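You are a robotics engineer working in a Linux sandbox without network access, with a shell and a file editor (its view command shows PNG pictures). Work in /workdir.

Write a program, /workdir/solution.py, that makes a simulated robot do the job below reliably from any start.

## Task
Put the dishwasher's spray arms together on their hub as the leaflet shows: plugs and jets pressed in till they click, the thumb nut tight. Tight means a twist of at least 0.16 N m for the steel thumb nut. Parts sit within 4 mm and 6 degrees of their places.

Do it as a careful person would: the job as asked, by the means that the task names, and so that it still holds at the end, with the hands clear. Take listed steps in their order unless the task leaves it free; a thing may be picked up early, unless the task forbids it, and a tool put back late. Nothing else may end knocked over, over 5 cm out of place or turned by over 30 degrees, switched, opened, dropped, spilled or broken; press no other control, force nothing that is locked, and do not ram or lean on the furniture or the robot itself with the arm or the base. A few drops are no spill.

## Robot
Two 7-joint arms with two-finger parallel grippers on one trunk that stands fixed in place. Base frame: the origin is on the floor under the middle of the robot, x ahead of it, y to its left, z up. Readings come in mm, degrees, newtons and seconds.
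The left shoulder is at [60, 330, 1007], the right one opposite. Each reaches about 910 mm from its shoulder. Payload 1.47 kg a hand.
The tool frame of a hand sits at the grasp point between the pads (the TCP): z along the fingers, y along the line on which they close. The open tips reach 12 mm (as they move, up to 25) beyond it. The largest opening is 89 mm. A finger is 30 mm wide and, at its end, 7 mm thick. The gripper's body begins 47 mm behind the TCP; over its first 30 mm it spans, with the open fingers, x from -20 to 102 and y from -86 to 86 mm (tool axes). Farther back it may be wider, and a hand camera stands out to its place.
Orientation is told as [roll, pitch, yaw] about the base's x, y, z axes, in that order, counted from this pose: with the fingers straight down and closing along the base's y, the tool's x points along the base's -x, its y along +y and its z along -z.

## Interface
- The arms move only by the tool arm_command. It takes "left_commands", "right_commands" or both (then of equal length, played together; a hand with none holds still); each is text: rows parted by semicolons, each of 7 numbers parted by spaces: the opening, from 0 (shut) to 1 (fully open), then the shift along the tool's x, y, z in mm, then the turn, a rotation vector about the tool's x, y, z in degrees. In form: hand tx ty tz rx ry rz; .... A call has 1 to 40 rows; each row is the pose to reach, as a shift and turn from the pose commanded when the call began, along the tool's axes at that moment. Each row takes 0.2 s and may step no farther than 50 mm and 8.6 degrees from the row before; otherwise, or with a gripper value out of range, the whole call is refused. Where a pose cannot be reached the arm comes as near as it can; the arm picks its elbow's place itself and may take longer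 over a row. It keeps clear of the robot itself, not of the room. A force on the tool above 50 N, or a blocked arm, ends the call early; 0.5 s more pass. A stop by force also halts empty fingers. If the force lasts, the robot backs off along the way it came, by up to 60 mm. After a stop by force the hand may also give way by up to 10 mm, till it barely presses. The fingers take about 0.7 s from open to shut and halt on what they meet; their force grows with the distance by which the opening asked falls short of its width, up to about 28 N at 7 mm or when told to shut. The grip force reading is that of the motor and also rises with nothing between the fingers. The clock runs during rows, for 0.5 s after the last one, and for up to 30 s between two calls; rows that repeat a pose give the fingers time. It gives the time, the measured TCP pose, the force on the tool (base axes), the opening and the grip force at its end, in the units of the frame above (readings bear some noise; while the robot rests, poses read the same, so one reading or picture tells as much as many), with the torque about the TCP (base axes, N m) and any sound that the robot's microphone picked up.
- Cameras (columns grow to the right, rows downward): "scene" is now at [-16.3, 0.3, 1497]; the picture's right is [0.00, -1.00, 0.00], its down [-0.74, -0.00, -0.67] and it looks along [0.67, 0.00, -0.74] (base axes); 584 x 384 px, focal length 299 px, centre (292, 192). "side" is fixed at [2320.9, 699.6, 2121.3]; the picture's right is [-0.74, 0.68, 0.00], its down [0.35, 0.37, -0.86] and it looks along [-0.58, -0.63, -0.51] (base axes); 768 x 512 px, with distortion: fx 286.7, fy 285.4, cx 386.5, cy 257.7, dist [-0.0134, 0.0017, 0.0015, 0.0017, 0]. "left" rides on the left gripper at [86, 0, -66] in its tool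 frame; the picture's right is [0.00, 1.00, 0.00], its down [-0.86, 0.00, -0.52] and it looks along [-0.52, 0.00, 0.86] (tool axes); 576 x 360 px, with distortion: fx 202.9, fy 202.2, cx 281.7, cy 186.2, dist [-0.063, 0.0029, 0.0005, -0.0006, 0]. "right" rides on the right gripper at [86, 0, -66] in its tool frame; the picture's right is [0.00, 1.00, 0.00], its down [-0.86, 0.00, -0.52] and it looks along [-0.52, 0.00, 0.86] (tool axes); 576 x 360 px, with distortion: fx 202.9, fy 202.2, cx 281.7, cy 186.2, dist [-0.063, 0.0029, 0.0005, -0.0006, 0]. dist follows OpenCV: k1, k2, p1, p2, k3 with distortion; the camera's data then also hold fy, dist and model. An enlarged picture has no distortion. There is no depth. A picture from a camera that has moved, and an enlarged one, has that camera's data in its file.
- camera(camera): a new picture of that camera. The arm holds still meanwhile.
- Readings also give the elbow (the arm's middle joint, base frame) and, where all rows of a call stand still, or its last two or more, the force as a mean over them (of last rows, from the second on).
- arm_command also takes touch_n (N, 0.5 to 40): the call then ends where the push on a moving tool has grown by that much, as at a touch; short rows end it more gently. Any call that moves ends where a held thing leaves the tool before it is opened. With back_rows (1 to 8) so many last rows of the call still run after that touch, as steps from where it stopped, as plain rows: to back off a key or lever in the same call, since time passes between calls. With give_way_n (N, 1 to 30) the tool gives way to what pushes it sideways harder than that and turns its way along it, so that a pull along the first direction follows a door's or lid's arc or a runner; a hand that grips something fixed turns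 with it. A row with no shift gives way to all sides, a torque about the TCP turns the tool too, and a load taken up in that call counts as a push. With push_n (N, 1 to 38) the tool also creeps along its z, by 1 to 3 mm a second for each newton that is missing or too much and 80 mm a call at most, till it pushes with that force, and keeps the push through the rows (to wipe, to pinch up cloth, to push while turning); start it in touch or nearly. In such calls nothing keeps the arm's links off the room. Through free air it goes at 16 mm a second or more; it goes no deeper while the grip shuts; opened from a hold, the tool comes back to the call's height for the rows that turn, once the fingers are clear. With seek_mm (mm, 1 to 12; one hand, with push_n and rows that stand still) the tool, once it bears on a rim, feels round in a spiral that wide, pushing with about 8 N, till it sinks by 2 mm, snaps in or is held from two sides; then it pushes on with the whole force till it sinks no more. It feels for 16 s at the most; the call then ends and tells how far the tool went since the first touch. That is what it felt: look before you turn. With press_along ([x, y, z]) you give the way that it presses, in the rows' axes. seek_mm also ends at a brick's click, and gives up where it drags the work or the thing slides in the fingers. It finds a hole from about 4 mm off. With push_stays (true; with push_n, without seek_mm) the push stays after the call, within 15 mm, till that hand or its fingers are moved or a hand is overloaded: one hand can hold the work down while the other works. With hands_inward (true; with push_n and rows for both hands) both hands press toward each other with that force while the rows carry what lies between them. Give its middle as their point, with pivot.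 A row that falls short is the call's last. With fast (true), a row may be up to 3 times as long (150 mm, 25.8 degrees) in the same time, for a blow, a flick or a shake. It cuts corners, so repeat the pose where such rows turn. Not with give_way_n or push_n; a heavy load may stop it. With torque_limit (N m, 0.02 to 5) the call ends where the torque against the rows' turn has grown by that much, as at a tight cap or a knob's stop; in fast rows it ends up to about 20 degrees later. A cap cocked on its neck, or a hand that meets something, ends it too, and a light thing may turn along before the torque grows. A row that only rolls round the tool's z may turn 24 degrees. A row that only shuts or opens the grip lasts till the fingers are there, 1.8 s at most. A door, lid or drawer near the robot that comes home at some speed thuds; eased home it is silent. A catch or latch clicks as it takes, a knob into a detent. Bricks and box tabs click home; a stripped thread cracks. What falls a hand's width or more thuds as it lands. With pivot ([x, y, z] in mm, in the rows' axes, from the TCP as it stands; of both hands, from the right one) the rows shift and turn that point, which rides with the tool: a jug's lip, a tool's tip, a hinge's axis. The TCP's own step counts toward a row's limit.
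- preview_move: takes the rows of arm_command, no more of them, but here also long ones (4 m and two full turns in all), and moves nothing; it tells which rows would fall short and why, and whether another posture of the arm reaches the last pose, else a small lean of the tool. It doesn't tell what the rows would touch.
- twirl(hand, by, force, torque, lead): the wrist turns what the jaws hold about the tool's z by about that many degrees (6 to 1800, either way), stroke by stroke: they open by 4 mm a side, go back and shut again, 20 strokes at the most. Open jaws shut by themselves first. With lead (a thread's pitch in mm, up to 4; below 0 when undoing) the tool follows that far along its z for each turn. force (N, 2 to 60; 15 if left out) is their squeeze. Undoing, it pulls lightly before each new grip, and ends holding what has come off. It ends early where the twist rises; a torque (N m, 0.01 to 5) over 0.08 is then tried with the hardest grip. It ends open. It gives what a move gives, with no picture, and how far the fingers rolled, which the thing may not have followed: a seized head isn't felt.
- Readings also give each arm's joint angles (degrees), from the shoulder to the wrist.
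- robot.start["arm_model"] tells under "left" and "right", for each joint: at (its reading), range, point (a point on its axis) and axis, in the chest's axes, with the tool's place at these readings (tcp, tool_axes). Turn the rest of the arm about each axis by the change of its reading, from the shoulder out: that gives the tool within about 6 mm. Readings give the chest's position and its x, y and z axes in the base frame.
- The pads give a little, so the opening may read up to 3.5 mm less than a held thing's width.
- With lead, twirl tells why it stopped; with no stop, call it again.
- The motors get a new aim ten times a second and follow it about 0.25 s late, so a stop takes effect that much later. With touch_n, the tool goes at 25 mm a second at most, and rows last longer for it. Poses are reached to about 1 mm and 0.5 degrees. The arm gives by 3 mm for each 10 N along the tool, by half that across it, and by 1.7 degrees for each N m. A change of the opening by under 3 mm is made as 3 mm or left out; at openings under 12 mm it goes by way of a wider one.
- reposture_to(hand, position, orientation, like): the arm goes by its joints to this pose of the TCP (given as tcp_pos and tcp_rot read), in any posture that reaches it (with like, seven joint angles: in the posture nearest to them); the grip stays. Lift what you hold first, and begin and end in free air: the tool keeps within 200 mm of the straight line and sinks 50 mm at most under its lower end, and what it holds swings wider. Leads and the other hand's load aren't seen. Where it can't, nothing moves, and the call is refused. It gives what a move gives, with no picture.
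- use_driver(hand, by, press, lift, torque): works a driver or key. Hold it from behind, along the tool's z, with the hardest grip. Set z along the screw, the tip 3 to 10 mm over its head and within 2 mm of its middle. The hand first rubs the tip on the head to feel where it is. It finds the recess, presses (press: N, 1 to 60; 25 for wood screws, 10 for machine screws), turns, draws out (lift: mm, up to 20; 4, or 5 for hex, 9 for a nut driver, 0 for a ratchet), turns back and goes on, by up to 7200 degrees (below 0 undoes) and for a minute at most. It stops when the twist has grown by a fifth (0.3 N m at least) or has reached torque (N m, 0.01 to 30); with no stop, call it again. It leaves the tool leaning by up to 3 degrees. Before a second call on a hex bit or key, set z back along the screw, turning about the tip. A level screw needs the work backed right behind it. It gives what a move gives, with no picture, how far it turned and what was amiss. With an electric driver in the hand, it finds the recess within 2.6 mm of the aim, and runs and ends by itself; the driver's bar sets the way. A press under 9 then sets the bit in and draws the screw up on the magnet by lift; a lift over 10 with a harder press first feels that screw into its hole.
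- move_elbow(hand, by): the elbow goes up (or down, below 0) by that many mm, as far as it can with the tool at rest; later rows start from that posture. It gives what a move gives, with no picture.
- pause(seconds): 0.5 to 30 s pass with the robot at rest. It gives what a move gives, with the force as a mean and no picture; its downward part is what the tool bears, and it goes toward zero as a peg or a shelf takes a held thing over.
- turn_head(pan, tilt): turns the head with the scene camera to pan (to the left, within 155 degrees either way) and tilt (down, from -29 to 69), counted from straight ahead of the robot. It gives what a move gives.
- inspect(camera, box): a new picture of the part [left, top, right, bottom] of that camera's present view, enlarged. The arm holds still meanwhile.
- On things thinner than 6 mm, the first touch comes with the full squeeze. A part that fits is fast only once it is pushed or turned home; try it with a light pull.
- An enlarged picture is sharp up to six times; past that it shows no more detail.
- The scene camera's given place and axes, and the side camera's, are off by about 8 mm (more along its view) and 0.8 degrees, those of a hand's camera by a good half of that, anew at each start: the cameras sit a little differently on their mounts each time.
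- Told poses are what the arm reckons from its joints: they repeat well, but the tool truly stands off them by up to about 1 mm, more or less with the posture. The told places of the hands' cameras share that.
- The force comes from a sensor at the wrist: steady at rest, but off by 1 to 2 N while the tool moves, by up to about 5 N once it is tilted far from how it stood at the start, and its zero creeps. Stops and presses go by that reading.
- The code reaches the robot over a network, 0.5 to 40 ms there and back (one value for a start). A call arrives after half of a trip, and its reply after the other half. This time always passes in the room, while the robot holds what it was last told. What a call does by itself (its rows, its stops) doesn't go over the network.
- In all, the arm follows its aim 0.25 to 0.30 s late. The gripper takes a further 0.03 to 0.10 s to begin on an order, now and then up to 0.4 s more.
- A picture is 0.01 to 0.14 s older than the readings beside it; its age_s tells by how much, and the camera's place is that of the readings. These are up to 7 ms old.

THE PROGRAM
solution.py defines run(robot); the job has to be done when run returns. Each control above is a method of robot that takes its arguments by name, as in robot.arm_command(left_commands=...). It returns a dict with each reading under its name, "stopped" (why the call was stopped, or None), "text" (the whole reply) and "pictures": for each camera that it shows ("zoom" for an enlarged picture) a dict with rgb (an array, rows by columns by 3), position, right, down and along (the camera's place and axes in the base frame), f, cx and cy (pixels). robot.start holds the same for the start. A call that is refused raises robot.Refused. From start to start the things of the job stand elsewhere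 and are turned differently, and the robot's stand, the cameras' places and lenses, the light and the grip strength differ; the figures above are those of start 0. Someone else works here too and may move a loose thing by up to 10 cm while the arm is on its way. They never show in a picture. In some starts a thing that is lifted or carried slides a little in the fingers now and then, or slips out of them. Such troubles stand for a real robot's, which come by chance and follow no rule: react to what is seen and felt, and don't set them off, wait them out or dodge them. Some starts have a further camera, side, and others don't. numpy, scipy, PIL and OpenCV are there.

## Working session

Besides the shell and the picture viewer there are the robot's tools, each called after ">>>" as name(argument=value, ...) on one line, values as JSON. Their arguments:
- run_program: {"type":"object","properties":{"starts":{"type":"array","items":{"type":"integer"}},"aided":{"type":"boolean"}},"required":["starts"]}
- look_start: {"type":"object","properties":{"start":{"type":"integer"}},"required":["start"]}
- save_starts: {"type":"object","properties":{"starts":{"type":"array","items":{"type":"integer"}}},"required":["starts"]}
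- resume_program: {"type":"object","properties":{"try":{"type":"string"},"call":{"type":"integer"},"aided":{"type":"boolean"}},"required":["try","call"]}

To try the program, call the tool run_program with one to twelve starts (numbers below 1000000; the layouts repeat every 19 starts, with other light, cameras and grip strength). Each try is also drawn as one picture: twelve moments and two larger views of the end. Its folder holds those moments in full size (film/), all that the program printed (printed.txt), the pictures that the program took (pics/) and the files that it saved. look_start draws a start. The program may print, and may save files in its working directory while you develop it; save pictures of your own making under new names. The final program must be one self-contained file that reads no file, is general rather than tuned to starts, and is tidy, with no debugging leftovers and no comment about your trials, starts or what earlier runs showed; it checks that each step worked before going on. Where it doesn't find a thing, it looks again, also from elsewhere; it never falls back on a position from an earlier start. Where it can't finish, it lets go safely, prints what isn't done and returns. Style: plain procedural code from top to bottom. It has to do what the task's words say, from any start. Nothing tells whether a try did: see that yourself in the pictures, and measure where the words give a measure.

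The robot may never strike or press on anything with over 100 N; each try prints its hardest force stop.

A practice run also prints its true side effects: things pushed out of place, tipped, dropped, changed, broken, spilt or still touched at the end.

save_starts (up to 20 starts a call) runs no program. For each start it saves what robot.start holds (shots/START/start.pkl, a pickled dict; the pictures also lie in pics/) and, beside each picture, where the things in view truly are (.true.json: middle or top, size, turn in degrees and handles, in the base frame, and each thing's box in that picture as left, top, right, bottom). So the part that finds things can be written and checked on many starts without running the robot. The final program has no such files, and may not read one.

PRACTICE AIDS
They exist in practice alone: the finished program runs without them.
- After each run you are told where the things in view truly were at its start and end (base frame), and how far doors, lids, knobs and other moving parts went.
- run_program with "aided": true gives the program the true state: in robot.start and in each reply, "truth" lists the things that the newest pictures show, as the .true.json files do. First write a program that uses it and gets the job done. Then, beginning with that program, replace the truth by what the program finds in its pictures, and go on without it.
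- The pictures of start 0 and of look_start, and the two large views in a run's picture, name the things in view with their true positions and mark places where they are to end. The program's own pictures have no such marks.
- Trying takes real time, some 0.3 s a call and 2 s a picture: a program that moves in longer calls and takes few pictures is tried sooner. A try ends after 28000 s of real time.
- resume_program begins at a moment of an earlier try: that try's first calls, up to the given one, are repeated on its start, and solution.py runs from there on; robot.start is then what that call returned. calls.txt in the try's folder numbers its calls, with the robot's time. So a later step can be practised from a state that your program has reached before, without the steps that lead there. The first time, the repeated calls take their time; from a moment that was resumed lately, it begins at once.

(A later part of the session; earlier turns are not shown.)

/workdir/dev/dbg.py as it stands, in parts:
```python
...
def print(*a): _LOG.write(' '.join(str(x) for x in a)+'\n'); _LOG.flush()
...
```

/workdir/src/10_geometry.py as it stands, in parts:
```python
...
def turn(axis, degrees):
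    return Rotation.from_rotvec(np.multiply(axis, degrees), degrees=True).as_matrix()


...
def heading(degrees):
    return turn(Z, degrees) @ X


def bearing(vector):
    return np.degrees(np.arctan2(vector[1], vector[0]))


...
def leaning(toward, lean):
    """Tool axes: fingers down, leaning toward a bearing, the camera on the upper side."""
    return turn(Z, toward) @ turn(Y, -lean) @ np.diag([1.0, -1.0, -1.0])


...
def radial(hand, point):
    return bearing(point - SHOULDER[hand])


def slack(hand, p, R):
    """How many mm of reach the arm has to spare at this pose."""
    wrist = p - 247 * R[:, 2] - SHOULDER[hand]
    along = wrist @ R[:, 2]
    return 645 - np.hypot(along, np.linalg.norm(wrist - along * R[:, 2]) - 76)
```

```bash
    """Where the picture shows the green of the trays, the colour of a jet or the black of a plug."""
    r, g, b = cv2.split(cv2.GaussianBlur(np.asarray(view['rgb'], np.float32), (0, 0), 1.0) + 4)
    if kind == 'tray':
        return (g > 1.25 * r) & (g > 1.1 * b)
    if kind == 'blue jet':
        return (b > 1.6 * r) & (b > 1.25 * g)
    if kind == 'yellow jet':
        return (g > 1.55 * b) & (r > 0.95 * g) & (r < 1.9 * g)
    bright = np.maximum(np.maximum(r, g), b)
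    return bright < 0.62 * cv2.medianBlur(np.minimum(bright, 255).astype(np.uint8), 61)


def on_table(point):
    return 420 < point[0] < 915 and abs(point[1]) < 600


def candidates(view, name, table):
    """Places in a wide picture where the middle of a part may be, the likeliest first."""
    found = []
    if name == 'plug' or 'jet' in name:
        mask = (colour_mask(view, name) & (view['free'] > 0)).astype(np.uint8)
        if name == 'plug':
            mask = cv2.morphologyEx(cv2.morphologyEx(mask, cv2.MORPH_CLOSE, np.ones((5, 5))),
                                    cv2.MORPH_OPEN, np.ones((6, 6)))
        _, _, stats, centres = cv2.connectedComponentsWithStats(mask)
        for area, centre in zip(stats[1:, cv2.CC_STAT_AREA], centres[1:]):
            point = sight_point(view, centre + 0.5, table + 17)
            ratio = area * pixel_size(view, point) ** 2 / (0.85 * WIDTH[name] * HEIGHT[name])
            if 0.15 < ratio < 4:
                found.append((-abs(np.log(ratio)), point))
    else:
        shape = SHAPES[name] if name == 'hub' else SHAPES[name][:2]
        foot = table + (0 if name == 'hub' else TRAY_FLOOR)
        for x in range(480, 900, 120):
            for y in range(-540, 600, 120):
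                places, scores = sweep(view, shape, np.array([x, y, foot]), np.eye(3), 62.5, 2.5)
                peaks = (scores > 0.12) & (scores == cv2.dilate(scores, np.ones((11, 11))))
                found += zip(scores[peaks], places[peaks] + HEIGHT.get(name, 0) / 2 * Z)
    chosen = []
    for _, point in sorted(found, key=lambda item: -item[0]):
        if on_table(point) and all(np.linalg.norm(point - other) > 20 for other in chosen):
            chosen.append(point)
    return chosen


def floor_under(view, point, table):
    """The height of what a part stands on: a tray's floor where green lies round it, else the table."""
    around = np.array([point + 30 * heading(a) for a in range(0, 360, 10)])
    around[:, 2] = table
    pixels = project(view, around)
    green = sample(colour_mask(view, 'tray').astype(np.float32) * view['free'], pixels).sum()
    return table + TRAY_FLOOR * (green > 0.3 * sample(view['free'], pixels).sum())


def resting_poses(name, middle, floor):
    """The ways in which a part can rest at a place: a list of poses for each."""
    half = HEIGHT[name] / 2
    ways = [(0, half + (2 if 'jet' in name else 0), [0])]
    if name == 'plug' or 'jet' in name:
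        ways += [(90, WIDTH[name] / 2, range(0, 360, 15)), (180, half, [0])]
    for tilt, height, yaws in ways:
        turns = [turn(Z, yaw) @ turn(Y, tilt) for yaw in yaws]
        yield [(level(middle) + (floor + height) * Z - half * R[:, 2], R) for R in turns]


def colour_share(view, name, p, R):
    """How much of what should be the part has its colour."""
    points = np.array([p + R @ [0, 0, h * HEIGHT[name]] for h in (0.5, 0.6, 0.7)])
    spread = np.array([a * view['axes'][0] + b * view['axes'][1] for a in (-1, 0, 1) for b in (-1, 0, 1)])
    pixels = project(view, (points[:, None] + 0.22 * WIDTH[name] * spread).reshape(-1, 3))
    return sample(colour_mask(view, name).astype(np.float32), pixels).mean()


def best_yaw(view, shape, p, yaws, screens=()):
    return best_of(view, shape, [(p, turn(Z, yaw)) for yaw in yaws], 0, 2.5, screens)[2]


def examine(hand, name, middle, reach):
    """Takes a close look for a loose part round a place. Gives (quality, p, R)."""
    shape, arm = SHAPES[name], 'arm' in name
    view = look(hand, middle, WIDTH[name] * 0.7 + reach + 8)
    floor = floor_under(view, middle, state['table'][hand])
    results = []
    for poses in resting_poses(name, middle, floor):
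        _, p, R = best_of(view, shape[:2] if arm else shape, poses, reach, 1.0 if 'jet' in name else 1.5)
        results.append(fit(view, shape[:2] if arm else shape, p, R,
                           [3, 3, state['doubt'][hand], 0, 0, 8 * (len(poses) > 1)]))
    quality, p, R = max(results, key=lambda result: result[0])
    if 'jet' in name and colour_share(view, name, p, R) < 0.4:
        return 0.0, p, R
    if arm and quality > 0.4:
        view = look(hand, p + TUBE_HEIGHT * Z, 200)
        R = best_yaw(view, shape, p, np.arange(-180, 0, 1.0))
        whole, _, R = fit(view, shape, p, R, [1.5, 1.5, 1, 0, 0, 2])
        quality = min(quality, 2 * whole)
    return quality, p, R


def middle_of(name, p, R):
    return p + HEIGHT[name] / 2 * R[:, 2]


def search(hand, name):
    """Looks the table over, from several places if need be, for a loose part. Gives its pose."""
    for view in lookouts(hand):
        best = (0.0,)
        for guess in candidates(view, name, state['table'][hand])[:4]:
            best = max(best, examine(hand, name, guess, 14), key=lambda result: result[0])
            if best[0] > 0.6:
                break
        if best[0] > 0.42:
            return best[1:]
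    raise Trouble(f'no {name} was found')


def find_table(hand, name):
    """A first measure of the table's height, from how large a part of known size looks."""
    for view in lookouts(hand):
        best = (0.0,)
        for guess in candidates(view, name, state['table'][hand])[:3]:
            close, ray = look(hand, guess, 60), (guess - view['eye']) / (guess[2] - view['eye'][2])
            poses = [(guess + ray * up - HEIGHT[name] / 2 * Z, np.eye(3)) for up in range(-60, 61, 6)]
            _, p, R = best_of(close, SHAPES[name][:2], poses, 12, 1.5)
            best = max(best, fit(close, SHAPES[name][:2], p, R, [4, 4, 8, 0, 0, 0]), key=lambda result: result[0])
        if best[0] > 0.5:
            return best[1]
    raise Trouble(f'no {name} was found')


def calibrate(hand, name):
    """Views one part from several sides, to learn how the camera really sits and how high the table is."""
    state['correction'][hand] = np.zeros(6)
    p = find_table(hand, name)
    top, lens, sightings = HEIGHT[name] * Z, state['lens'][hand], []
    circles = [drum(0, 0, part[3]) for part in SHAPES[name][:2]]
    point, toward = p + top, radial(hand, p)
    for yaw, lean, roll, distance in ((0, 22, 0, 280), (0, 12, 35, 210), (0, -14, 0, 210), (0, 12, -35, 210),
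                                      (-60, 15, 0, 200), (0, 22, 0, 200), (60, 15, 0, 200)):
        R = turn(Z, toward + yaw) @ turn(X, roll) @ leaning(0, lean)
        move(hand, point - R @ (distance * lens['axes'][2] + lens['eye']), R, hold=2)
        view = look(hand, point, 42)
        ray = view['axes'][2]
        _, found, _ = best_of(view, circles, [(point + ray * d, np.eye(3)) for d in (-10, 0, 10)], 18, 1.5)
        quality, found, _ = fit(view, circles, found, np.eye(3), [6, 6, 8, 0, 0, 0])
        if quality > 0.5:
            sightings.append((view['eye'], view['axes'], found))
    if len(sightings) < 6:
        raise Trouble(f'the {name} was lost from sight')
    correction, point, misfit = solve_mount(sightings)
    if misfit > 1.5:
        raise Trouble(f'the views of the {name} do not agree')
    state['correction'][hand], state['doubt'][hand] = correction, 1.0
    state['table'][hand] = floor_under(view, point, 0.0) * 0 + point[2] - HEIGHT[name] - TRAY_FLOOR
    state['calibrated'].add(hand)


def mounted(hand, skip=()):
    """The drums of the hub and of all that is on it, about the hub's foot."""
    drums = list(SHAPES['hub'])
    for name in state['mounted']:
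        if name not in skip:
            drums += placed(SHAPES[name], SEAT[name] * Z, turn(Z, state['yaw'].get(name, 0)))
    return drums


def hub_at(hand):
    return level(state['hub']) + state['table'][hand] * Z


def see_hub(hand, near=None, reach=30):
    """Measures where the hub stands and how its arms are turned. Tells whether it was seen."""
    p = hub_at(hand) if near is None else near
    core = list(SHAPES['hub'])
    for name in state['mounted']:
        core += placed(SHAPES[name][:2], SEAT[name] * Z, np.eye(3))
    view = look(hand, p + 70 * Z, 125 + reach)
    _, p, _ = best_of(view, core, [(p, np.eye(3))], reach, 2.0)
    quality, p, _ = fit(view, core, p, np.eye(3), [3, 3, 1, 0, 0, 0])
    if quality < 0.3:
        return False
    top = [part for part in core if part[0][2] + part[2] > 80]
    quality, p, _ = fit(look(hand, p + 120 * Z, 35), top, p, np.eye(3), [1.5, 1.5, 0.7, 0, 0, 0], span=1.5)
    if quality < 0.3:
        return False
    state['hub'] = p
    return True


def see_arms(hand):
    """Measures how the arms on the hub are turned."""
    hub = hub_at(hand)
    view = look(hand, hub + 90 * Z, 220)
    screens = placed(SHAPES['hub'], hub, np.eye(3))
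    for name in ('thin arm', 'thick arm'):
        if name in state['mounted']:
            p, known = hub + SEAT[name] * Z, state['yaw'][name]
            R = best_yaw(view, SHAPES[name], p, known + np.arange(-90, 90, 1.0), screens)
            _, _, R = fit(view, SHAPES[name], p, R, [1, 1, 1, 0, 0, 1.5], screens)
            state['yaw'][name] = wrap(bearing(R[:, 0]) + 60, 180) - 60
            screens = screens + placed(SHAPES[name], p, R)


def search_hub(hand):
    """Looks the table over for the hub. Gives the wide picture in which it was found."""
    for view in lookouts(hand):
        for guess in candidates(view, 'hub', state['table'][hand])[:3]:
            if see_hub(hand, guess, 10):
                return view
    raise Trouble('the hub was not found')


def see_held(hand):
    """Measures how the part sits in the fingers."""
    held, (p, R) = state['held'][hand], pose(hand)
    name = held['name']
    shape, middle = SHAPES[name], p + R @ middle_of(name, held['p'], held['R'])
    view = look(hand, middle, WIDTH[name] * 0.7 + 18, into_hand=True)
    across = np.cross(R[:, 1], middle - view['eye'])
    plane = across / np.linalg.norm(across), 0.15 * R[:, 1]
    _, q, Q = best_of(view, shape, [(p + R @ held['p'], R @ held['R'])], 12, 1.0, plane=plane)
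    quality, q, Q = fit(view, shape, q, Q, [2, 1, 2, 0, 2, 0], frame=R, span=1.5)
    if quality < 0.25:
        raise Trouble(f'the {name} could not be made out in the fingers')
    held['p'], held['R'] = (q - p) @ R, R.T @ Q
E
cat > src/50_steps.py <<'E'


# ---------------------------------------------------------------- picking up and putting down

def grasp_for(hand, name, p, R, camera_side):
    """The tool's pose for gripping a part that lies at p and R."""
    width = WIDTH[name]
    if abs(R[2, 2]) < 0.5:
        axis = level(R[:, 2])
        for roll in (0, 10, -10, 20, -20, 30, -30):
            tool = turn(axis, roll) @ leaning(bearing(camera_side * axis), 0)
            tcp = p + (PLUG_STUB + 17) * axis - 14 * tool[:, 2]
            if slack(hand, tcp + 60 * Z, tool) > 10:
                break
        return tcp, tool
    if 'arm' in name:
        tool = leaning(wrap(bearing(R[:, 0]) + 80, 180) - 80, 25)
    else:
        tool = leaning(radial(hand, p), 40)
    return p + GRIP_HEIGHT[name] * Z - lowest_corner(tool, width) - 2 * level(tool[:, 2]), tool


def pick_up(hand, name, p, R, camera_side=1):
    """Grips a loose part, looking at it again on the way down, and lifts it."""
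    for height in (85, 85, 85, 35):
        tcp, tool = grasp_for(hand, name, p, R, camera_side)
        if height < 85 or np.linalg.norm(position(hand) - tcp - height * Z) > 10:
            travel(hand, tcp + height * Z, tool, WIDTH[name] + 18)
            quality, p, R = examine(hand, name, middle_of(name, p, R), 14 if height == 85 else 6)
            if quality < 0.35:
                raise Trouble(f'the {name} is not where it was')
    tcp, tool = grasp_for(hand, name, p, R, camera_side)
    arrive(hand, tcp + 22 * Z, tool)
    free_force = reading(hand, 'ft_force')
    if move(hand, tcp, tool, step=4, touch_n=5):
        unload(hand, free_force)
        if position(hand)[2] > tcp[2] + 4:
            raise Trouble(f'the fingers met something on the way down to the {name}')
        shift(hand, 2 * Z)
    if abs(set_fingers(hand, 0) - WIDTH[name] + 0.5) > 3.5:
        set_fingers(hand, WIDTH[name] + 18)
        raise Trouble(f'the fingers did not close on the {name}')
    tcp, tool = pose(hand)
    state['held'][hand] = {'name': name, 'p': (p - tcp) @ tool * [1, 0, 1], 'R': tool.T @ R,
                           'taken at': (tcp, tool), 'side': camera_side}
    shift(hand, 25 * Z, step=6)
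    see_held(hand)


def put_back(hand):
    """Sets the held part down where it was taken from."""
    p, R = state['held'][hand]['taken at']
    name = state['held'][hand]['name']
    travel(hand, p + 45 * Z, R)
    free_force = reading(hand, 'ft_force')
    move(hand, p - 6 * Z, R, step=3, touch_n=3)
    unload(hand, free_force)
    set_fingers(hand, WIDTH[name] + 18)
    rise(hand)


def tool_for(hand, point, axis, tool):
    """The pose, near these tool axes, that puts the held part's origin at the point and its z along the axis."""
    held = state['held'][hand]
    swing = np.cross(tool @ held['R'][:, 2], axis)
    angle = np.degrees(np.arctan2(np.linalg.norm(swing), tool @ held['R'][:, 2] @ axis))
    tool = turn(swing / (np.linalg.norm(swing) + 1e-12), angle) @ tool
    return point - tool @ held['p'], tool


def held_origin(hand):
    p, R = pose(hand)
    return p + R @ state['held'][hand]['p']


def line_up(hand, point, axis, tool):
    """Brings the held part to a point, coming down the axis, with a last look at how it sits in the fingers."""
    creep(hand, *tool_for(hand, point, axis, tool), -axis, (22, 10))
    see_held(hand)
    creep(hand, *tool_for(hand, point, axis, tool), -axis, (6, 3, 0))


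def let_go(hand, free_force, retreat):
    name = state['held'][hand]['name']
    unload(hand, free_force)
    set_fingers(hand, WIDTH[name] + 16)
    shift(hand, retreat, step=15)


# ---------------------------------------------------------------- the hub

def hub_in_reach():
    """Whether the right hand, which gets at the small parts, reaches both ends of an arm on the hub."""
    return np.linalg.norm(level(state['hub'] - SHOULDER['right'])) < state['hub range'] and 45 < state['hub'][1] < 150


def place_for_hub(view):
    """The spot nearest the robot, in front of both hands, at which the hub stands clear of the trays."""
    mask = cv2.morphologyEx(colour_mask(view, 'tray').astype(np.uint8), cv2.MORPH_OPEN, np.ones((3, 3)))
    trays = []
    for contour in cv2.findContours(mask, cv2.RETR_EXTERNAL, cv2.CHAIN_APPROX_SIMPLE)[0]:
        rim = np.float32([sight_point(view, pixel + 0.5, state['table']['left'] + 14)[:2] for pixel in contour[:, 0]])
        if cv2.contourArea(rim) > 4000 and on_table(rim.mean(0)):
            trays.append(cv2.boxPoints(cv2.minAreaRect(rim)))
    spots = [np.array([x, y, 0.0]) for x in range(720, 800, 2) for y in range(60, 140, 5)
             if all(cv2.pointPolygonTest(tray, (x, y), True) < -85 - 9 for tray in trays)]
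    if not spots:
        raise Trouble('there is no room for the hub')
    return min(spots, key=lambda spot: np.linalg.norm(level(spot - SHOULDER['right'])) + 0.8 * abs(spot[1] - 90))


def fetch_hub():
    """Finds the hub and, unless it stands well, slides it to where both hands can work on it."""
    park('right')
    goal = place_for_hub(search_hub('left'))
    state['hub range'] = max(np.linalg.norm(level(goal - SHOULDER['right'])) + 8, 815)
    width, height = (36, 112) if 'thin arm' in state['mounted'] else (16, 90 if 'thick arm' in state['mounted'] else 52)
    for _ in range(3):
        if hub_in_reach():
            break
        hub = hub_at('left')
        tool = leaning(radial('left', hub), 40 if np.linalg.norm(level(hub - SHOULDER['left'])) < 820 else 52)
        grip = (height * Z - lowest_corner(tool, width) - 4 * level(tool[:, 2]))
        above = 110 * Z - 70 * level(tool[:, 2]) + max(90 - height, 0) * Z
        travel('left', hub + grip + above, tool, width + 30)
        if not see_hub('left'):
            raise Trouble('the hub is not where it was')
        hub = hub_at('left')
        arrive('left', hub + grip + 0.35 * above, tool)
        free_force = reading('left', 'ft_force')
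        if move('left', hub + grip, tool, step=5, touch_n=6) or abs(set_fingers('left', 0) - width) > 4:
            set_fingers('left', width + 30)
            shift('left', above)
            raise Trouble('the fingers did not close on the hub')
        corner = np.array([goal[0], hub[1], 0] if goal[0] > hub[0] else [hub[0], goal[1], 0])
        for spot, tolerance in ((corner, 15), (goal, 3)):
            for _ in range(6):
                lack = level(spot + grip - position('left'))
                if np.linalg.norm(lack) < tolerance or shift('left', lack, step=8):
                    break
        unload('left', free_force)
        set_fingers('left', width + 30)
        shift('left', above)
        if not see_hub('left', level(goal) + state['table']['left'] * Z):
            raise Trouble('the hub is not where it was put')
    if not hub_in_reach():
        raise Trouble('the hub could not be brought into reach')
    if 'thick arm' in state['mounted']:
        travel('left', *over_hub('left'))
        see_arms('left')
    state['hub known'] = True


def over_hub(hand):
    """A pose from which the hand's camera sees the hub and its arms."""
    hub = hub_at(hand)
    toward = radial(hand, hub)
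    return hub + 225 * Z - 95 * heading(toward), leaning(toward, 42)


def confirm_hub(hand):
    """Measures the hub from where the hand is; if it has been moved, it will have to be fetched again."""
    if not (see_hub(hand) and hub_in_reach()):
        state['hub known'] = False
        raise Trouble('the hub is not where it was')


def take(hand, name):
    """Sees to it that the hub stands well, the other hand is out of the way and this hand holds the part."""
    if not state['hub known']:
        if state['held']['left']:
            put_back('left')
        fetch_hub()
    park('right' if hand == 'left' else 'left')
    if not state['held'][hand]:
        p, R = search(hand, name)
        if 'arm' in name:
            state['lay'] = state.get('lay', wrap(bearing(R[:, 0]) + 90, 180) - 90)
        if name == 'plug':
            end = max(state['open ends'], key=lambda end: end * -R[1, 2])
            pick_up(hand, name, p, R, -end)
        else:
            pick_up(hand, name, p, R)


# ---------------------------------------------------------------- the leaflet's steps

def over_stud(hand, name, tool):
    """Brings the held part to just above the stud."""
    p, R = tool_for(hand, hub_at(hand) + (STUD_TOP + 28) * Z, Z, tool)
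    aside = 45 * R[:, 1] if 'arm' in name else 0
    travel(hand, p - 50 * heading(bearing(R[:, 2])) + aside, R)
    confirm_hub(hand)
    line_up(hand, hub_at(hand) + (STUD_TOP + 3) * Z, Z, tool)


def slide_on(hand, name):
    """Slides the ring or an arm down the spindle."""
    take(hand, name)
    toward = radial('right', state['hub'])
    yaw = state['yaw'].get('thick arm', toward - 90)
    tool = leaning(toward, 40) if name == 'ring' else leaning(yaw, 25)
    over_stud(hand, name, tool)
    free_force = reading(hand, 'ft_force')
    # The spindle would meet the gripper's body before the ring is quite down; it slides the rest by itself.
    bottom = state['table'][hand] + SEAT[name] + (10 if name == 'ring' else 0)
    shift(hand, (bottom - held_origin(hand)[2]) * Z, step=5, touch_n=7)
    if held_origin(hand)[2] > state['table'][hand] + 105:
        unload(hand, free_force)
        rise(hand)
        raise Trouble(f'the {name} did not go onto the spindle')
    let_go(hand, free_force, 30 * Z - 40 * tool[:, 2])
    travel(hand, *over_hub(hand))
    p = hub_at(hand) + SEAT[name] * Z
    screens = placed(SHAPES['hub'], hub_at(hand), np.eye(3))
    quality, q, _ = fit(look(hand, p + HEIGHT[name] * Z, 40), SHAPES[name][:2], p, np.eye(3), [2, 2, 4, 0, 0, 0], screens)
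    if quality < 0.3 or abs(q[2] - p[2]) > 4:
        raise Trouble(f'the {name} does not sit on the hub')
    state['mounted'].append(name)
    if 'arm' in name:
        state['yaw'][name] = yaw
        see_arms(hand)


def outward(name, end):
    """The direction from the hub to an arm's right (1) or left (-1) end."""
    return end * heading(state['yaw'][name])


def see_end(hand, end, plugged):
    """Measures an end of the thick arm, with its plug if it has one. Gives the middle of its mouth."""
    hub = hub_at(hand) + (SEAT['thick arm'] + TUBE_HEIGHT) * Z
    out = outward('thick arm', end)
    shape = [drum(-150, 0, 15.2), drum(0, 0, 11.8)]
    if plugged:
        shape += placed(SHAPES['plug'], (1 - PLUG_STUB) * Z, np.eye(3))
    view = look(hand, hub + TUBE_END * out, 60)
    turns = [turn(Z, bearing(out) + a) @ turn(Y, 90) for a in np.arange(-12, 12.1, 0.5)]
    _, p, R = best_of(view, shape, [(hub + TUBE_END * R[:, 2], R) for R in turns], 3, 1.5)
    quality, p, R = fit(view, shape, p, R, [2, 2, 1, 0, 0, 0.5], span=2.0)
    if quality < 0.25:
        state['hub known'] = False
        raise Trouble('the end of the thick arm is not where it was')
    state['yaw']['thick arm'] = bearing(end * (p - hub))
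    return p


def plug_tool(end):
    """Tool axes for holding a plug at an end: leaning over from the right arm's side, the camera to the left."""
    along = heading(state['yaw']['thick arm'])
    return turn(along, 43) @ leaning(bearing(-along), 0)


def start_plug():
    """Sticks a plug into an open end of the thick arm."""
    take('right', 'plug')
    end = -state['held']['right']['side']
    mouth = hub_at('right') + (SEAT['thick arm'] + TUBE_HEIGHT) * Z + TUBE_END * outward('thick arm', end)
    p, R = tool_for('right', mouth, outward('thick arm', end), plug_tool(end))
    travel('right', p - 65 * R[:, 2] - 45 * R[:, 0], R)
    mouth = see_end('right', end, False)
    out = outward('thick arm', end)
    p, R = tool_for('right', mouth + 25 * out, out, plug_tool(end))
    arrive('right', p - 50 * R[:, 2], R)
    line_up('right', mouth + 3 * out, out, plug_tool(end))
    free_force = reading('right', 'ft_force')
    shift('right', -18 * out, step=2, touch_n=5)
    if (mouth - held_origin('right')) @ out < 7:
        unload('right', free_force)
        shift('right', 25 * out, step=8)
        raise Trouble('the plug did not go into the tube')
    let_go('right', free_force, -65 * R[:, 2])
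    state['open ends'].remove(end)


def press_plugs():
    """Presses both plugs home, one hand against the other, so that the hub isn't pushed away."""
    if not state['hub known']:
        fetch_hub()
    ends, inward, free_force = {'right': 1, 'left': -1}, {}, {}
    for hand, end in ends.items():
        out = outward('thick arm', end)
        if hand == 'left':
            tool = leaning(bearing(-out), 25)
        else:
            tool = turn(out, 38) @ turn(np.cross(Z, out), 20) @ leaning(bearing(-out), 0)
        corner = max((tool @ [x, 0, tip_length(0) - 0.5] for x in (-15, 15)), key=lambda c: -c @ out)
        back = hub_at(hand) + (SEAT['thick arm'] + TUBE_HEIGHT) * Z + (TUBE_END + 19) * out
        travel(hand, back - corner + 35 * out - 75 * tool[:, 2], tool, 40)
        back = see_end(hand, end, True) + 19 * out
        set_fingers(hand, 0)
        creep(hand, back - corner - 2 * Z + 6 * out, tool, -out, (20, 8, 0))
        inward[hand], free_force[hand] = -out, reading(hand, 'ft_force')
    for hand in ends:
        shift(hand, 14 * inward[hand], step=2, touch_n=3)
    pushed = 0
    while state['clicks'] < state['plug clicks'] and pushed < 60:
        if min((free_force[hand] - reading(hand, 'ft_force')) @ inward[hand] for hand in ends) > 39:
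            break
        pushed += 3
        if call('arm_command', **{hand + '_commands': rows(hand, line(hand, position(hand) + 3 * inward[hand], None, 3, 2))
                                  for hand in ends})['stopped']:
            break
    call('arm_command', **{hand + '_commands': rows(hand, line(hand, position(hand) - (pushed + 20) * inward[hand],
                                                               None, (pushed + 20) / 11.5, 1)) for hand in ends})
    for hand in ends:
        shift(hand, -60 * pose(hand)[1][:, 2])
        park(hand)
    if state['clicks'] < state['plug clicks']:
        raise Trouble('a plug did not click')


def see_socket(hand, at):
    """Measures a socket of the thin arm. Gives the middle of its mouth."""
    hub = hub_at(hand) + (SEAT['thin arm'] + SOCKET_TOP) * Z
    shape = [drum(0, 0, 8.2), drum(0, 0, 4.9)]
    view = look(hand, hub + at * heading(state['yaw']['thin arm']), 38)
    turns = np.arange(-24, 25, 4) / abs(at) * 57.3 + state['yaw']['thin arm']
    _, p, R = best_of(view, shape, [(hub + at * heading(yaw), np.eye(3)) for yaw in turns], 4, 0.7)
    quality, p, R = fit(view, shape, p, R, [2, 2, 1, 0, 0, 0], span=1.0)
    if quality < 0.45:
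        state['hub known'] = False
        raise Trouble('a socket of the thin arm is not where it was')
    state['yaw']['thin arm'] = bearing((p - hub) * at)
    return p


def press_jet(name, at):
    """Presses a jet into the socket that lies so far along the thin arm."""
    take('right', name)
    mouth = hub_at('right') + (SEAT['thin arm'] + SOCKET_TOP) * Z + at * heading(state['yaw']['thin arm'])
    toward = radial('right', mouth)
    tool = leaning(toward, 40)
    travel('right', *tool_for('right', mouth + 35 * Z - 40 * heading(toward), Z, tool))
    mouth = see_socket('right', at)
    line_up('right', mouth + 3 * Z, Z, tool)
    free_force, clicks = reading('right', 'ft_force'), state['clicks']
    shift('right', -18 * Z, step=2, touch_n=4)
    if mouth[2] - held_origin('right')[2] < 4:
        unload('right', free_force)
        shift('right', 25 * Z, step=8)
        raise Trouble(f'the {name} did not go into its socket')
    for _ in range(20):
        if state['clicks'] > clicks or (reading('right', 'ft_force') - free_force)[2] > 39:
            break
        if shift('right', -3 * Z, hold=2):
            break
    if state['clicks'] == clicks:
        unload('right', free_force)
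        shift('right', 30 * Z, step=4)
        raise Trouble(f'the {name} did not click')
    let_go('right', free_force, 45 * Z)


def twist_on(hand, axis_point):
    """The torque on the hand about the upright axis through a point."""
    arm = (position(hand) - axis_point) / 1000
    return (reading(hand, 'torque') + np.cross(arm, reading(hand, 'ft_force')))[2]


def screw_nut():
    """Sets the nut on the stud and turns it down, a quarter turn at a time, till it is tight."""
    take('right', 'nut')
    toward = radial('right', state['hub'])
    over_stud('right', 'nut', leaning(toward, 40))
    shift('right', -12 * Z, step=1.5, touch_n=3)
    grip, point = state['held']['right']['p'], level(state['hub']) + held_origin('right')[2] * Z
    at = lambda angle: (point - leaning(toward + angle, 40) @ grip, leaning(toward + angle, 40))
    start = 0
    for _ in range(45):
        before = twist_on('right', point)
        stopped = follow('right', [at(a) for a in np.arange(start - 5, -41, -5)], torque_limit=0.3)
        if stopped:
            break
        point = point - PITCH * (start + 40) / 360 * Z * (point[2] > state['table']['right'] + SEAT['nut'])
        set_fingers('right', 45)
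        follow('right', [at(a) for a in np.arange(-32, 41, 8)] + [at(40)])
        set_fingers('right', 0)
        start = 40
    set_fingers('right', 45)
    shift('right', 50 * Z)
    state['mounted'].append('nut')


def attempt(what, step, *arguments):
    """Tries a step several times. Tells whether it worked."""
    for _ in range(5):
        try:
            step(*arguments)
            return True
        except (Trouble, state['robot'].Refused) as trouble:
            print(f'{what}: {trouble}')
    return False


def run(robot):
    hands = ('right', 'left')
    state.update({'robot': robot, 'readings': dict(robot.start), 'clicks': 0, 'plug clicks': 2, 'lens': {},
                  'opening': dict.fromkeys(hands, 88.8), 'held': dict.fromkeys(hands),
                  'correction': dict.fromkeys(hands, np.zeros(6)), 'table': dict.fromkeys(hands, 740.0),
                  'doubt': dict.fromkeys(hands, 6.0), 'calibrated': set(),
                  'hub known': False, 'mounted': [], 'yaw': {}, 'open ends': [1, -1]})
    for hand in hands:
        note_lens(hand)
    for hand in hands:
        reposture(hand, np.array([500.0, 300.0 * SIDE[hand], 980.0]), leaning(0, 15))
    park('left')
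    steps = [('the right camera', calibrate, 'right', 'ring'), ('parking', park, 'right'),
             ('the left camera', calibrate, 'left', 'thick arm'),
             ('the bearing ring', slide_on, 'right', 'ring'), ('the thick arm', slide_on, 'left', 'thick arm'),
             ('the first plug', start_plug), ('the second plug', start_plug), ('pressing the plugs', press_plugs),
             ('the thin arm', slide_on, 'left', 'thin arm')]
    steps += [(f'a {name}', press_jet, name, at) for name, at in zip(['blue jet'] * 2 + ['yellow jet'] * 2, SOCKETS)]
    steps += [('the nut', screw_nut)]
    for index, step in enumerate(steps):
        if not attempt(*step):
            print('Not done: ' + ', '.join(step[0] for step in steps[index:]))
            break
    for hand in hands:
        park(hand)
E
sed -i 's/floor_under(view, point, 0.0) \* 0 + //' src/40_see.py
cat > dev/dbg.py <<'E'


# ================= practice-only logging
import pickle as _pk, traceback as _tb, builtins as _b, time as _time, inspect as _ins
np.set_printoptions(suppress=True,precision=1,linewidth=200)
_LOG=open('log.txt','w'); _REC=[]; _D={'n':0,'truth':[],'seen':{},'depth':0}
def print(*a): _LOG.write(' '.join(str(x) for x in a)+'\n'); _LOG.flush()
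_NM={'hub':'hub','ring':'ring','thick arm':'thick','thin arm':'thin','plug':'plug','blue jet':'blue','yellow jet':'yellow','nut':'nut'}
def _tr(name,mid):
    T=[t for t in _D['truth'] if _NM[name] in t['name']]
    if not T: return 'no truth'
    t=min(T,key=lambda t:np.linalg.norm(np.array(t['centre'])-mid)); return f"err={mid-t['centre']} tyaw={t['yaw']} tilt={t['tilt']}"
_call=call
def call(control,**k):
    _D['n']+=1
    try: r=_call(control,**k)
    except Exception as e: print(f"  #{_D['n']} {control} REFUSED {e}"); raise
    if 'truth' in r and r.get('pictures'):
        _D['truth']=r['truth']
        for t in r['truth']:
            if 'tray' in t['name'] or 'hub' in t['name'] or 'leaflet' in t['name']:
                o=_D['seen'].get(t['name'])
                if o is not None and np.abs(np.array(o)-t['centre']).max()>3: print('!! moved',t['name'],o,t['centre'],t['yaw'])
                _D['seen'][t['name']]=t['centre']
    if control not in('inspect','camera'):
        ex=' | '.join(l[:230] for l in r['text'].split('\n') if not l.startswith(('left_','right_','time_s','chest','head pan','left joints allow','right joints allow','stops so far')))
        for h in('left','right'):
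            if h+'_commands' in k or k.get('hand')==h:
                f=lambda v:' '.join(f'{x:g}' for x in v)
                print(f"  #{_D['n']} t={r['time_s']} {h[0]} p={f(r[h+'_tcp_pos'])} r={f(r[h+'_tcp_rot'])} F={f(r[h+'_ft_force'])} T={f(r[h+'_torque'])} w={r[h+'_gripper_width']} j={f(np.round(r[h+'_joint angles']))} {'' if control=='arm_command' else control} {ex}")
    else: _D['pic']={a:b for a,b in list(r['pictures'].values())[0].items() if a!='rgb'}
    return r
_look=look
def look(hand,at=None,half=None,into_hand=False):
    v=_look(hand,at,half,into_hand); fr=_ins.stack()
    _REC.append(dict(n=_D['n'],h=hand,tag=fr[1].function,up=[f.function for f in fr[2:7]],cam=_D['pic'],pose=pose(hand),w=float(reading(hand,'gripper_width')),truth=_D['truth'],zoom=True,into=into_hand,fits=[],
        state=_pk.loads(_pk.dumps({k:x for k,x in state.items() if k not in('robot','readings')}))))
    v['rec']=_REC[-1]; return v
_fit=fit
def fit(view,shape,p,R,freedom,screens=(),**k):
    o=_fit(view,shape,p,R,freedom,screens,**k); view['rec']['fits'].append(dict(q=o[0],p=o[1],R=o[2],p0=p,R0=R,shape=shape,screens=list(screens))); _D['q']=_D.get('q',[])[-3:]+[round(float(o[0]),2)]; _D['qs'].append(round(float(o[0]),2)); return o
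_D['qs']=[]
def _wrap(name,tell):
    f=globals()[name]
    def g(*a,**k):
        _D['qs']=[]; o=None
        try:
            o=f(*a,**k); return o
        finally:
            try: print(f"> {len(_REC)-1} {name} {' '.join(str(x) for x in a if isinstance(x,(str,int)))} q={_D['qs'][-7:]}",tell(o,*a))
            except Exception as e: print(f"> {len(_REC)-1} {name} q={_D['qs'][-7:]} FAILED")
    globals()[name]=g
_wrap('examine',lambda o,h,n,*a:f"{middle_of(n,*o[1:])} z={o[2][:,2].round(1)} yaw={bearing(o[2][:,0]):.1f} "+_tr(n,middle_of(n,*o[1:])))
_wrap('see_hub',lambda o,h,*a:f"{o} {state['hub']} "+_tr('hub',state['hub']+64.5*Z))
_wrap('see_arms',lambda o,h:f"{ {k:round(float(v),1) for k,v in state['yaw'].items()} } true "+str([t['yaw'] for t in _D['truth'] if 'wash' in t['name'] or 'rinse arm' in t['name']]))
def _held(o,h):
    H=state['held'][h]; p,R=pose(h); m=middle_of(H['name'],H['p'],H['R']); z=H['R'][:,2]
    return f"{H['name']} mid={m} pitch={np.degrees(np.arctan2(z[0],-z[2])):.1f} "+_tr(H['name'],p+R@m)
_wrap('see_held',_held)
def _end(o,h,end,pl):
    T=[t for t in _D['truth'] if 'wash' in t['name']]
    return f"{o} yaw={state['yaw']['thick arm']:.1f} "+(f"err={o-T[0]['centre']-end*205*heading(T[0]['yaw'])} tyaw={T[0]['yaw']}" if T else '')
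_wrap('see_end',_end)
def _sock(o,h,at):
    T=[t for t in _D['truth'] if 'rinse arm' in t['name']]
    return f"{o} yaw={state['yaw']['thin arm']:.1f} "+(f"err={o-T[0]['centre']-at*heading(T[0]['yaw'])-11.5*Z} tyaw={T[0]['yaw']}" if T else '')
_wrap('see_socket',_sock)
_wrap('calibrate',lambda o,h,n:f"{state['correction'][h].round(2).tolist()} table={state['table'][h]:.1f}")
_wrap('place_for_hub',lambda o,v:o)
_attempt=attempt
def attempt(what,step,*a):
    print('==',what,'#',_D['n'],'cpu',round(_time.process_time())); o=_attempt(what,step,*a); _pk.dump(_REC,open('rec.pkl','wb')); return o
_run=run
def run(robot):
    try: _run(robot)
    except Exception: print(_tb.format_exc())
    _pk.dump(_REC,open('rec.pkl','wb')); print('== end #',_D['n'],'cpu',round(_time.process_time()))
E
cat > dev/build.sh <<'E'
#!/bin/bash
cd /workdir; if [ "$1" = final ]; then cat src/*.py > solution.py; else cat src/*.py dev/dbg.py $1 > solution.py; fi; python3 -m py_compile solution.py
E
cat > dev/sum.sh <<'E'
#!/bin/bash
# sum.sh run-prefix : findings and troubles
d=$(ls -d /workdir/runs/$1* | head -1); grep -v -E '^  #' $d/log.txt | cut -c1-${2:-190}
E
chmod +x dev/*.sh; dev/build.sh; python3 - <<'E'
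import pickle
for s in range(19):
    d=pickle.load(open(f'/workdir/shots/{s}/start.pkl','rb')); p=d['pictures'].get('right')
    print(s,p and (p['f'],p['cx'],p['cy'],p['rgb'].shape[:2],p.get('dist',[0])[0]),end='; ')
E
```

```text
0 (202.9, 281.7, 186.2, (360, 576), np.float64(-0.063)); 1 (202.9, 281.7, 186.2, (360, 576), np.float64(-0.063)); 2 (202.9, 281.7, 186.2, (360, 576), np.float64(-0.063)); 3 (202.9, 281.7, 186.2, (360, 576), np.float64(-0.063)); 4 (202.9, 281.7, 186.2, (360, 576), np.float64(-0.063)); 5 (202.9, 281.7, 186.2, (360, 576), np.float64(-0.063)); 6 (202.9, 281.7, 186.2, (360, 576), np.float64(-0.063)); 7 (202.9, 281.7, 186.2, (360, 576), np.float64(-0.063)); 8 (202.9, 281.7, 186.2, (360, 576), np.float64(-0.063)); 9 (202.9, 281.7, 186.2, (360, 576), np.float64(-0.063)); 10 (202.9, 281.7, 186.2, (360, 576), np.float64(-0.063)); 11 (202.9, 281.7, 186.2, (360, 576), np.float64(-0.063)); 12 (202.9, 281.7, 186.2, (360, 576), np.float64(-0.063)); 13 (202.9, 281.7, 186.2, (360, 576), np.float64(-0.063)); 14 (202.9, 281.7, 186.2, (360, 576), np.float64(-0.063)); 15 (202.9, 281.7, 186.2, (360, 576), np.float64(-0.063)); 16 (202.9, 281.7, 186.2, (360, 576), np.float64(-0.063)); 17 (202.9, 281.7, 186.2, (360, 576), np.float64(-0.063)); 18 (202.9, 281.7, 186.2, (360, 576), np.float64(-0.063)); 
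```

```bash
cd /workdir; cat > /tmp/t.py <<'E'
exec(open('/workdir/dev/off.py').read())
hub=np.array([749,95,806.]); ya=radial('right',hub)-90; out=heading(ya)
for roll in (38,43,48):
  print([ (roll,pitch,round(slack('right',hub+out*(224+30)-(T:=turn(out,roll)@turn(np.cross(Z,out),pitch)@leaning(bearing(-out),0))@[15,0,24],T))) for pitch in (-20,0,8,15)])
T=turn(out,43)@leaning(bearing(-out),0)
for e in (1,-1): print([round(slack('right',hub+e*out*(205+28+d)-T[:,2]*(14+b)+z*Z,T)) for d,b,z in((0,0,0),(25,0,0),(25,50,0),(0,65,80))])
E
python3 /tmp/t.py; sed -i 's/turn(out, 38) @ turn(np.cross(Z, out), 20)/turn(out, 45) @ turn(np.cross(Z, out), 6)/' src/50_steps.py; dev/build.sh
```

```text
[(38, -20, 28), (38, 0, 10), (38, 8, -4), (38, 15, -20)]
[(43, -20, 39), (43, 0, 22), (43, 8, 8), (43, 15, -8)]
[(48, -20, 47), (48, 0, 32), (48, 8, 18), (48, 15, 3)]
[28, 19, 53, 68]
[28, 19, 53, 68]
```

>>> run_program(starts=[14], aided=true)

```text
start 14: the program ran to its end; ended at 736 s after 539 calls; force stops 0; side effects: none; picture: runs/021_start14/film.png
truly, at the start (base frame, mm): spray arm hub middle [755.0, 61.0, 805.0], turned -92.0 degrees; bearing ring middle [541.0, -209.0, 750.0], turned 6.0 degrees; thick wash arm middle [595.0, 142.0, 763.0], turned -91.0 degrees; thin rinse arm middle [525.0, 144.0, 762.0], turned -91.0 degrees; end plug middle [603.0, -205.0, 761.0], turned 6.0 degrees; end plug middle [610.0, -274.0, 761.0], turned -174.0 degrees; blue rinse jet middle [666.0, -199.0, 758.0], turned 6.0 degrees; blue rinse jet middle [728.0, -263.0, 758.0], turned 6.0 degrees; yellow rinse jet middle [673.0, -268.0, 758.0], turned 6.0 degrees; yellow rinse jet middle [721.0, -193.0, 758.0], turned 6.0 degrees; steel thumb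 nut middle [549.0, -283.0, 753.0], turned 6.0 degrees; spray arm tray middle [561.0, 143.0, 747.0], turned -91.0 degrees; jet tray middle [640.0, -236.0, 747.0], turned -84.0 degrees
truly, at the end (base frame, mm): spray arm hub middle [755.0, 60.0, 805.0], turned -92.0 degrees; bearing ring middle [755.0, 60.0, 781.0], turned 19.0 degrees; thick wash arm middle [756.0, 61.0, 806.0], turned -62.0 degrees; thin rinse arm middle [755.0, 60.0, 843.0], turned -60.0 degrees; end plug middle [659.0, 246.0, 806.0], turned -152.0 degrees; end plug middle [852.0, -124.0, 806.0], turned 28.0 degrees; blue rinse jet middle [672.0, 208.0, 859.0], turned 34.0 degrees; blue rinse jet middle [839.0, -88.0, 859.0], turned 17.0 degrees; yellow rinse jet middle [716.0, 130.0, 859.0], turned 36.0 degrees; yellow rinse jet middle [795.0, -9.0, 859.0], turned 16.0 degrees; steel thumb nut middle [755.0, 60.0, 871.0], turned -43.0 degrees; jet tray middle [640.0, -236.0, 747.0], turned -84.0 degrees; spray arm tray middle [561.0, 143.0, 747.0], turned -91.0 degrees
```

```bash
cd /workdir; dev/sum.sh 021 | head -70
```

```text
== the right camera # 3 cpu 0
> 10 calibrate right ring q=[0.95, 0.96, 0.87, 0.97, 0.94, 0.95, 0.88] [1.56, -1.13, -1.24, 0.19, -0.37, -0.02] table=738.1
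== parking # 23 cpu 2
== the left camera # 25 cpu 2
> 21 calibrate left thick arm q=[0.82, 0.84, 0.87, 0.84, 0.89, 0.83, 0.85] [3.91, 2.99, -6.73, -0.11, 0.07, -0.03] table=739.8
== the bearing ring # 45 cpu 3
> 24 see_hub left 10 q=[0.66, 0.78] True [755.7  60.4 738.6] err=[ 0.7 -0.6 -1.9] tyaw=-92.0 tilt=0
> 24 place_for_hub  q=[] [730.  90.   0.]
> 26 examine right ring 14 q=[0.87] [ 541.7 -209.8  748.1] z=[0. 0. 1.] yaw=0.0 err=[ 0.7 -0.8 -1.9] tyaw=6.0 tilt=0
> 27 examine right ring 14 q=[0.95] [ 542.1 -209.9  747.9] z=[0. 0. 1.] yaw=0.0 err=[ 1.1 -0.9 -2.1] tyaw=6.0 tilt=0
> 28 examine right ring 6 q=[0.92] [ 542.1 -209.6  747.6] z=[0. 0. 1.] yaw=0.0 err=[ 1.1 -0.6 -2.4] tyaw=6.0 tilt=0
> 29 see_held right q=[0.76] ring mid=[-11.8   0.5  22. ] pitch=39.9 err=[ 1.5 -0.7 -1.8] tyaw=6.0 tilt=1
the bearing ring: it found no way there; nothing moved
> 31 see_hub right q=[0.58, 0.75] True [756.1  60.5 736.6] err=[ 1.1 -0.5 -3.9] tyaw=-92.0 tilt=0
> 32 see_held right q=[0.64] ring mid=[-12.3   0.3  21.9] pitch=39.6 err=[ 1.2  0.3 -2.5] tyaw=21.0 tilt=1
== the thick arm # 85 cpu 6
> 36 examine left thick arm 14 q=[0.65, 0.75] [596.  142.5 762.8] z=[0. 0. 1.] yaw=-91.4 err=[ 1.   0.5 -0.2] tyaw=-91.0 tilt=0
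> 38 examine left thick arm 14 q=[0.73, 0.72] [596.6 141.4 762.5] z=[0. 0. 1.] yaw=-91.4 err=[ 1.6 -0.6 -0.5] tyaw=-91.0 tilt=0
> 40 examine left thick arm 6 q=[0.74, 0.66] [596.1 141.5 762.3] z=[0. 0. 1.] yaw=-91.5 err=[ 1.1 -0.5 -0.7] tyaw=-91.0 tilt=0
> 41 see_held left q=[0.59] thick arm mid=[-13.3  -0.1  22.1] pitch=24.9 err=[ 0.4 -0.8 -0.8] tyaw=-91.0 tilt=0
> 43 see_hub left q=[0.66, 0.71] True [756.   60.6 740.2] err=[ 1.  -0.4 -0.3] tyaw=-92.0 tilt=0
> 44 see_held left q=[0.64] thick arm mid=[-13.2   0.3  22.2] pitch=25.1 err=[ 1.5 -0.5  0. ] tyaw=-61.0 tilt=0
> 46 see_arms left q=[0.59] {'thick arm': -61.0} true [-61.0, -91.0]
== the first plug # 123 cpu 7
> 48 examine right plug 14 q=[0.36, 0.73, 0.31] [ 610.7 -273.9  758.9] z=[ 0.1 -1.   0. ] yaw=-84.1 err=[ 0.7  0.1 -2.1] tyaw=-174.0 tilt=90
> 49 examine right plug 14 q=[0.39, 0.69, 0.3] [ 610.7 -274.4  758.7] z=[ 0.1 -1.   0. ] yaw=-84.8 err=[ 0.7 -0.4 -2.3] tyaw=-174.0 tilt=90
> 50 examine right plug 6 q=[0.4, 0.69, 0.37] [ 610.8 -274.1  758.9] z=[ 0.1 -1.   0. ] yaw=-84.9 err=[ 0.8 -0.1 -2.1] tyaw=-174.0 tilt=90
> 51 see_held right q=[0.65] plug mid=[13.3 -0.  14.8] pitch=-90.5 err=[-0.2 -0.3 -2.9] tyaw=-174.0 tilt=90
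> 52 see_end right 1 False q=[0.68] [ 854.8 -118.7  803.8] yaw=-61.1 err=[ 0.4 -0.4 -2.2] tyaw=-61.0
> 53 see_held right q=[0.59] plug mid=[13.  -0.5 14.8] pitch=-90.9 err=[ 1.4  0.2 -1.9] tyaw=28.0 tilt=89
== the second plug # 153 cpu 8
> 55 examine right plug 14 q=[0.29, 0.62, 0.31] [ 603.6 -205.5  759. ] z=[-0.1  1.   0. ] yaw=95.8 err=[ 0.6 -0.5 -2. ] tyaw=6.0 tilt=90
> 56 examine right plug 14 q=[0.34, 0.72, 0.36] [ 603.5 -205.7  759. ] z=[-0.1  1.   0. ] yaw=95.6 err=[ 0.5 -0.7 -2. ] tyaw=6.0 tilt=90
> 57 examine right plug 6 q=[0.33, 0.75, 0.39] [ 603.7 -205.4  758.7] z=[-0.1  1.   0. ] yaw=95.6 err=[ 0.7 -0.4 -2.3] tyaw=6.0 tilt=90
> 58 see_held right q=[0.77] plug mid=[-14.3   0.4  14.6] pitch=90.2 err=[ 0.1 -0.7 -2.4] tyaw=6.0 tilt=90
> 59 see_end right -1 False q=[0.65] [657.6 240.6 804.1] yaw=-61.3 err=[ 2.   0.3 -1.9] tyaw=-61.0
> 60 see_held right q=[0.68] plug mid=[-14.2  -0.7  13.9] pitch=90.5 err=[ 1.   0.  -2.1] tyaw=-150.0 tilt=90
== pressing the plugs # 182 cpu 9
> 61 see_end right 1 True q=[0.46] [ 854.1 -119.4  803.9] yaw=-61.4 err=[-0.3 -0.1 -2.1] tyaw=-61.0
> 62 see_end left -1 True q=[0.67] [656.5 240.5 805.6] yaw=-61.1 err=[ 0.8  1.2 -0.4] tyaw=-61.0
== the thin arm # 215 cpu 9
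> 65 examine left thin arm 14 q=[0.68, 0.67] [526.4 144.5 761.8] z=[0. 0. 1.] yaw=-91.4 err=[ 1.4  0.5 -0.2] tyaw=-91.0 tilt=0
> 67 examine left thin arm 14 q=[0.69, 0.65] [526.7 143.2 761.7] z=[0. 0. 1.] yaw=-91.5 err=[ 1.7 -0.8 -0.3] tyaw=-91.0 tilt=0
> 69 examine left thin arm 6 q=[0.72, 0.61] [526.3 143.  761.5] z=[0. 0. 1.] yaw=-91.5 err=[ 1.3 -1.  -0.5] tyaw=-91.0 tilt=0
> 70 see_held left q=[0.68] thin arm mid=[-12.7  -0.2  22.9] pitch=25.6 err=[ 1.  -0.9 -0.6] tyaw=-91.0 tilt=0
> 72 see_hub left q=[0.6, 0.55] True [756.   60.1 739.8] err=[ 1.  -0.9 -0.7] tyaw=-92.0 tilt=0
> 73 see_held left q=[0.66] thin arm mid=[-12.3  -0.   22.2] pitch=25.6 err=[ 1.  -1.1 -0.1] tyaw=-61.0 tilt=1
> 75 see_arms left q=[0.56, 0.61] {'thick arm': -60.8, 'thin arm': -61.2} true [-61.0, -61.0]
== a blue jet # 250 cpu 12
> 77 examine right blue jet 14 q=[0.69, 0.45, 0.53] [ 728.  -262.5  756.5] z=[0. 0. 1.] yaw=0.0 err=[ 0.   0.5 -1.5] tyaw=6.0 tilt=0
> 78 examine right blue jet 14 q=[0.87, 0.45, 0.51] [ 728.8 -263.1  756.6] z=[0. 0. 1.] yaw=0.0 err=[ 0.8 -0.1 -1.4] tyaw=6.0 tilt=0
> 79 examine right blue jet 6 q=[0.85, 0.44, 0.52] [ 728.7 -263.   756.6] z=[0. 0. 1.] yaw=0.0 err=[ 0.7  0.  -1.4] tyaw=6.0 tilt=0
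> 80 see_held right q=[0.82] blue jet mid=[-13.4   0.1  25.8] pitch=40.5 err=[ 1.1  0.1 -2.8] tyaw=6.0 tilt=0
> 81 see_socket right 170 q=[0.76] [839.1 -87.9 852.5] yaw=-60.7 err=[ 0.7 -0.2 -2. ] tyaw=-61.0
> 82 see_held right q=[0.83] blue jet mid=[-13.7   0.1  26. ] pitch=40.4 err=[ 0.7 -0.5 -3.4] tyaw=18.0 tilt=0
== a blue jet # 296 cpu 13
> 84 examine right blue jet 14 q=[0.74, 0.43, 0.54] [ 666.1 -198.8  756.5] z=[0. 0. 1.] yaw=0.0 err=[ 0.1  0.2 -1.5] tyaw=6.0 tilt=0
> 85 examine right blue jet 14 q=[0.87, 0.44, 0.53] [ 667.1 -198.7  756.6] z=[0. 0. 1.] yaw=0.0 err=[ 1.1  0.3 -1.4] tyaw=6.0 tilt=0
> 86 examine right blue jet 6 q=[0.85, 0.48, 0.5] [ 667.  -198.7  756.5] z=[0. 0. 1.] yaw=0.0 err=[ 1.   0.3 -1.5] tyaw=6.0 tilt=0
> 87 see_held right q=[0.82] blue jet mid=[-14.1   0.1  26.2] pitch=40.6 err=[ 0.7 -0.1 -2.9] tyaw=6.0 tilt=0
> 88 see_socket right -170 q=[0.83] [671.2 208.1 852.5] yaw=-60.2 err=[ 1.2 -0.1 -2. ] tyaw=-60.0
> 89 see_held right q=[0.76] blue jet mid=[-14.7   0.2  26.3] pitch=41.1 err=[ 0.7  0.2 -3.2] tyaw=35.0 tilt=1
== a yellow jet # 336 cpu 13
> 91 examine right yellow jet 14 q=[0.71, 0.44, 0.46] [ 720.9 -193.   756.7] z=[0. 0. 1.] yaw=0.0 err=[-0.1 -0.  -1.3] tyaw=6.0 tilt=0
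> 92 examine right yellow jet 14 q=[0.88, 0.4, 0.51] [ 722.  -193.   756.7] z=[0. 0. 1.] yaw=0.0 err=[ 1.   0.  -1.3] tyaw=6.0 tilt=0
> 93 examine right yellow jet 6 q=[0.87, 0.39, 0.51] [ 721.1 -192.3  756.6] z=[0. 0. 1.] yaw=0.0 err=[ 0.1  0.7 -1.4] tyaw=6.0 tilt=0
> 94 see_held right q=[0.82] yellow jet mid=[-13.6   0.5  25.6] pitch=40.7 err=[ 0.9 -0.9 -2.6] tyaw=6.0 tilt=0
> 95 see_socket right 80 q=[0.72] [795.8  -9.7 852.6] yaw=-60.4 err=[ 0.8 -0.4 -1.9] tyaw=-60.0
> 96 see_held right q=[0.83] yellow jet mid=[-13.3   0.2  25.7] pitch=40.1 err=[ 1.4 -0.1 -2.9] tyaw=17.0 tilt=1
== a yellow jet # 371 cpu 14
```

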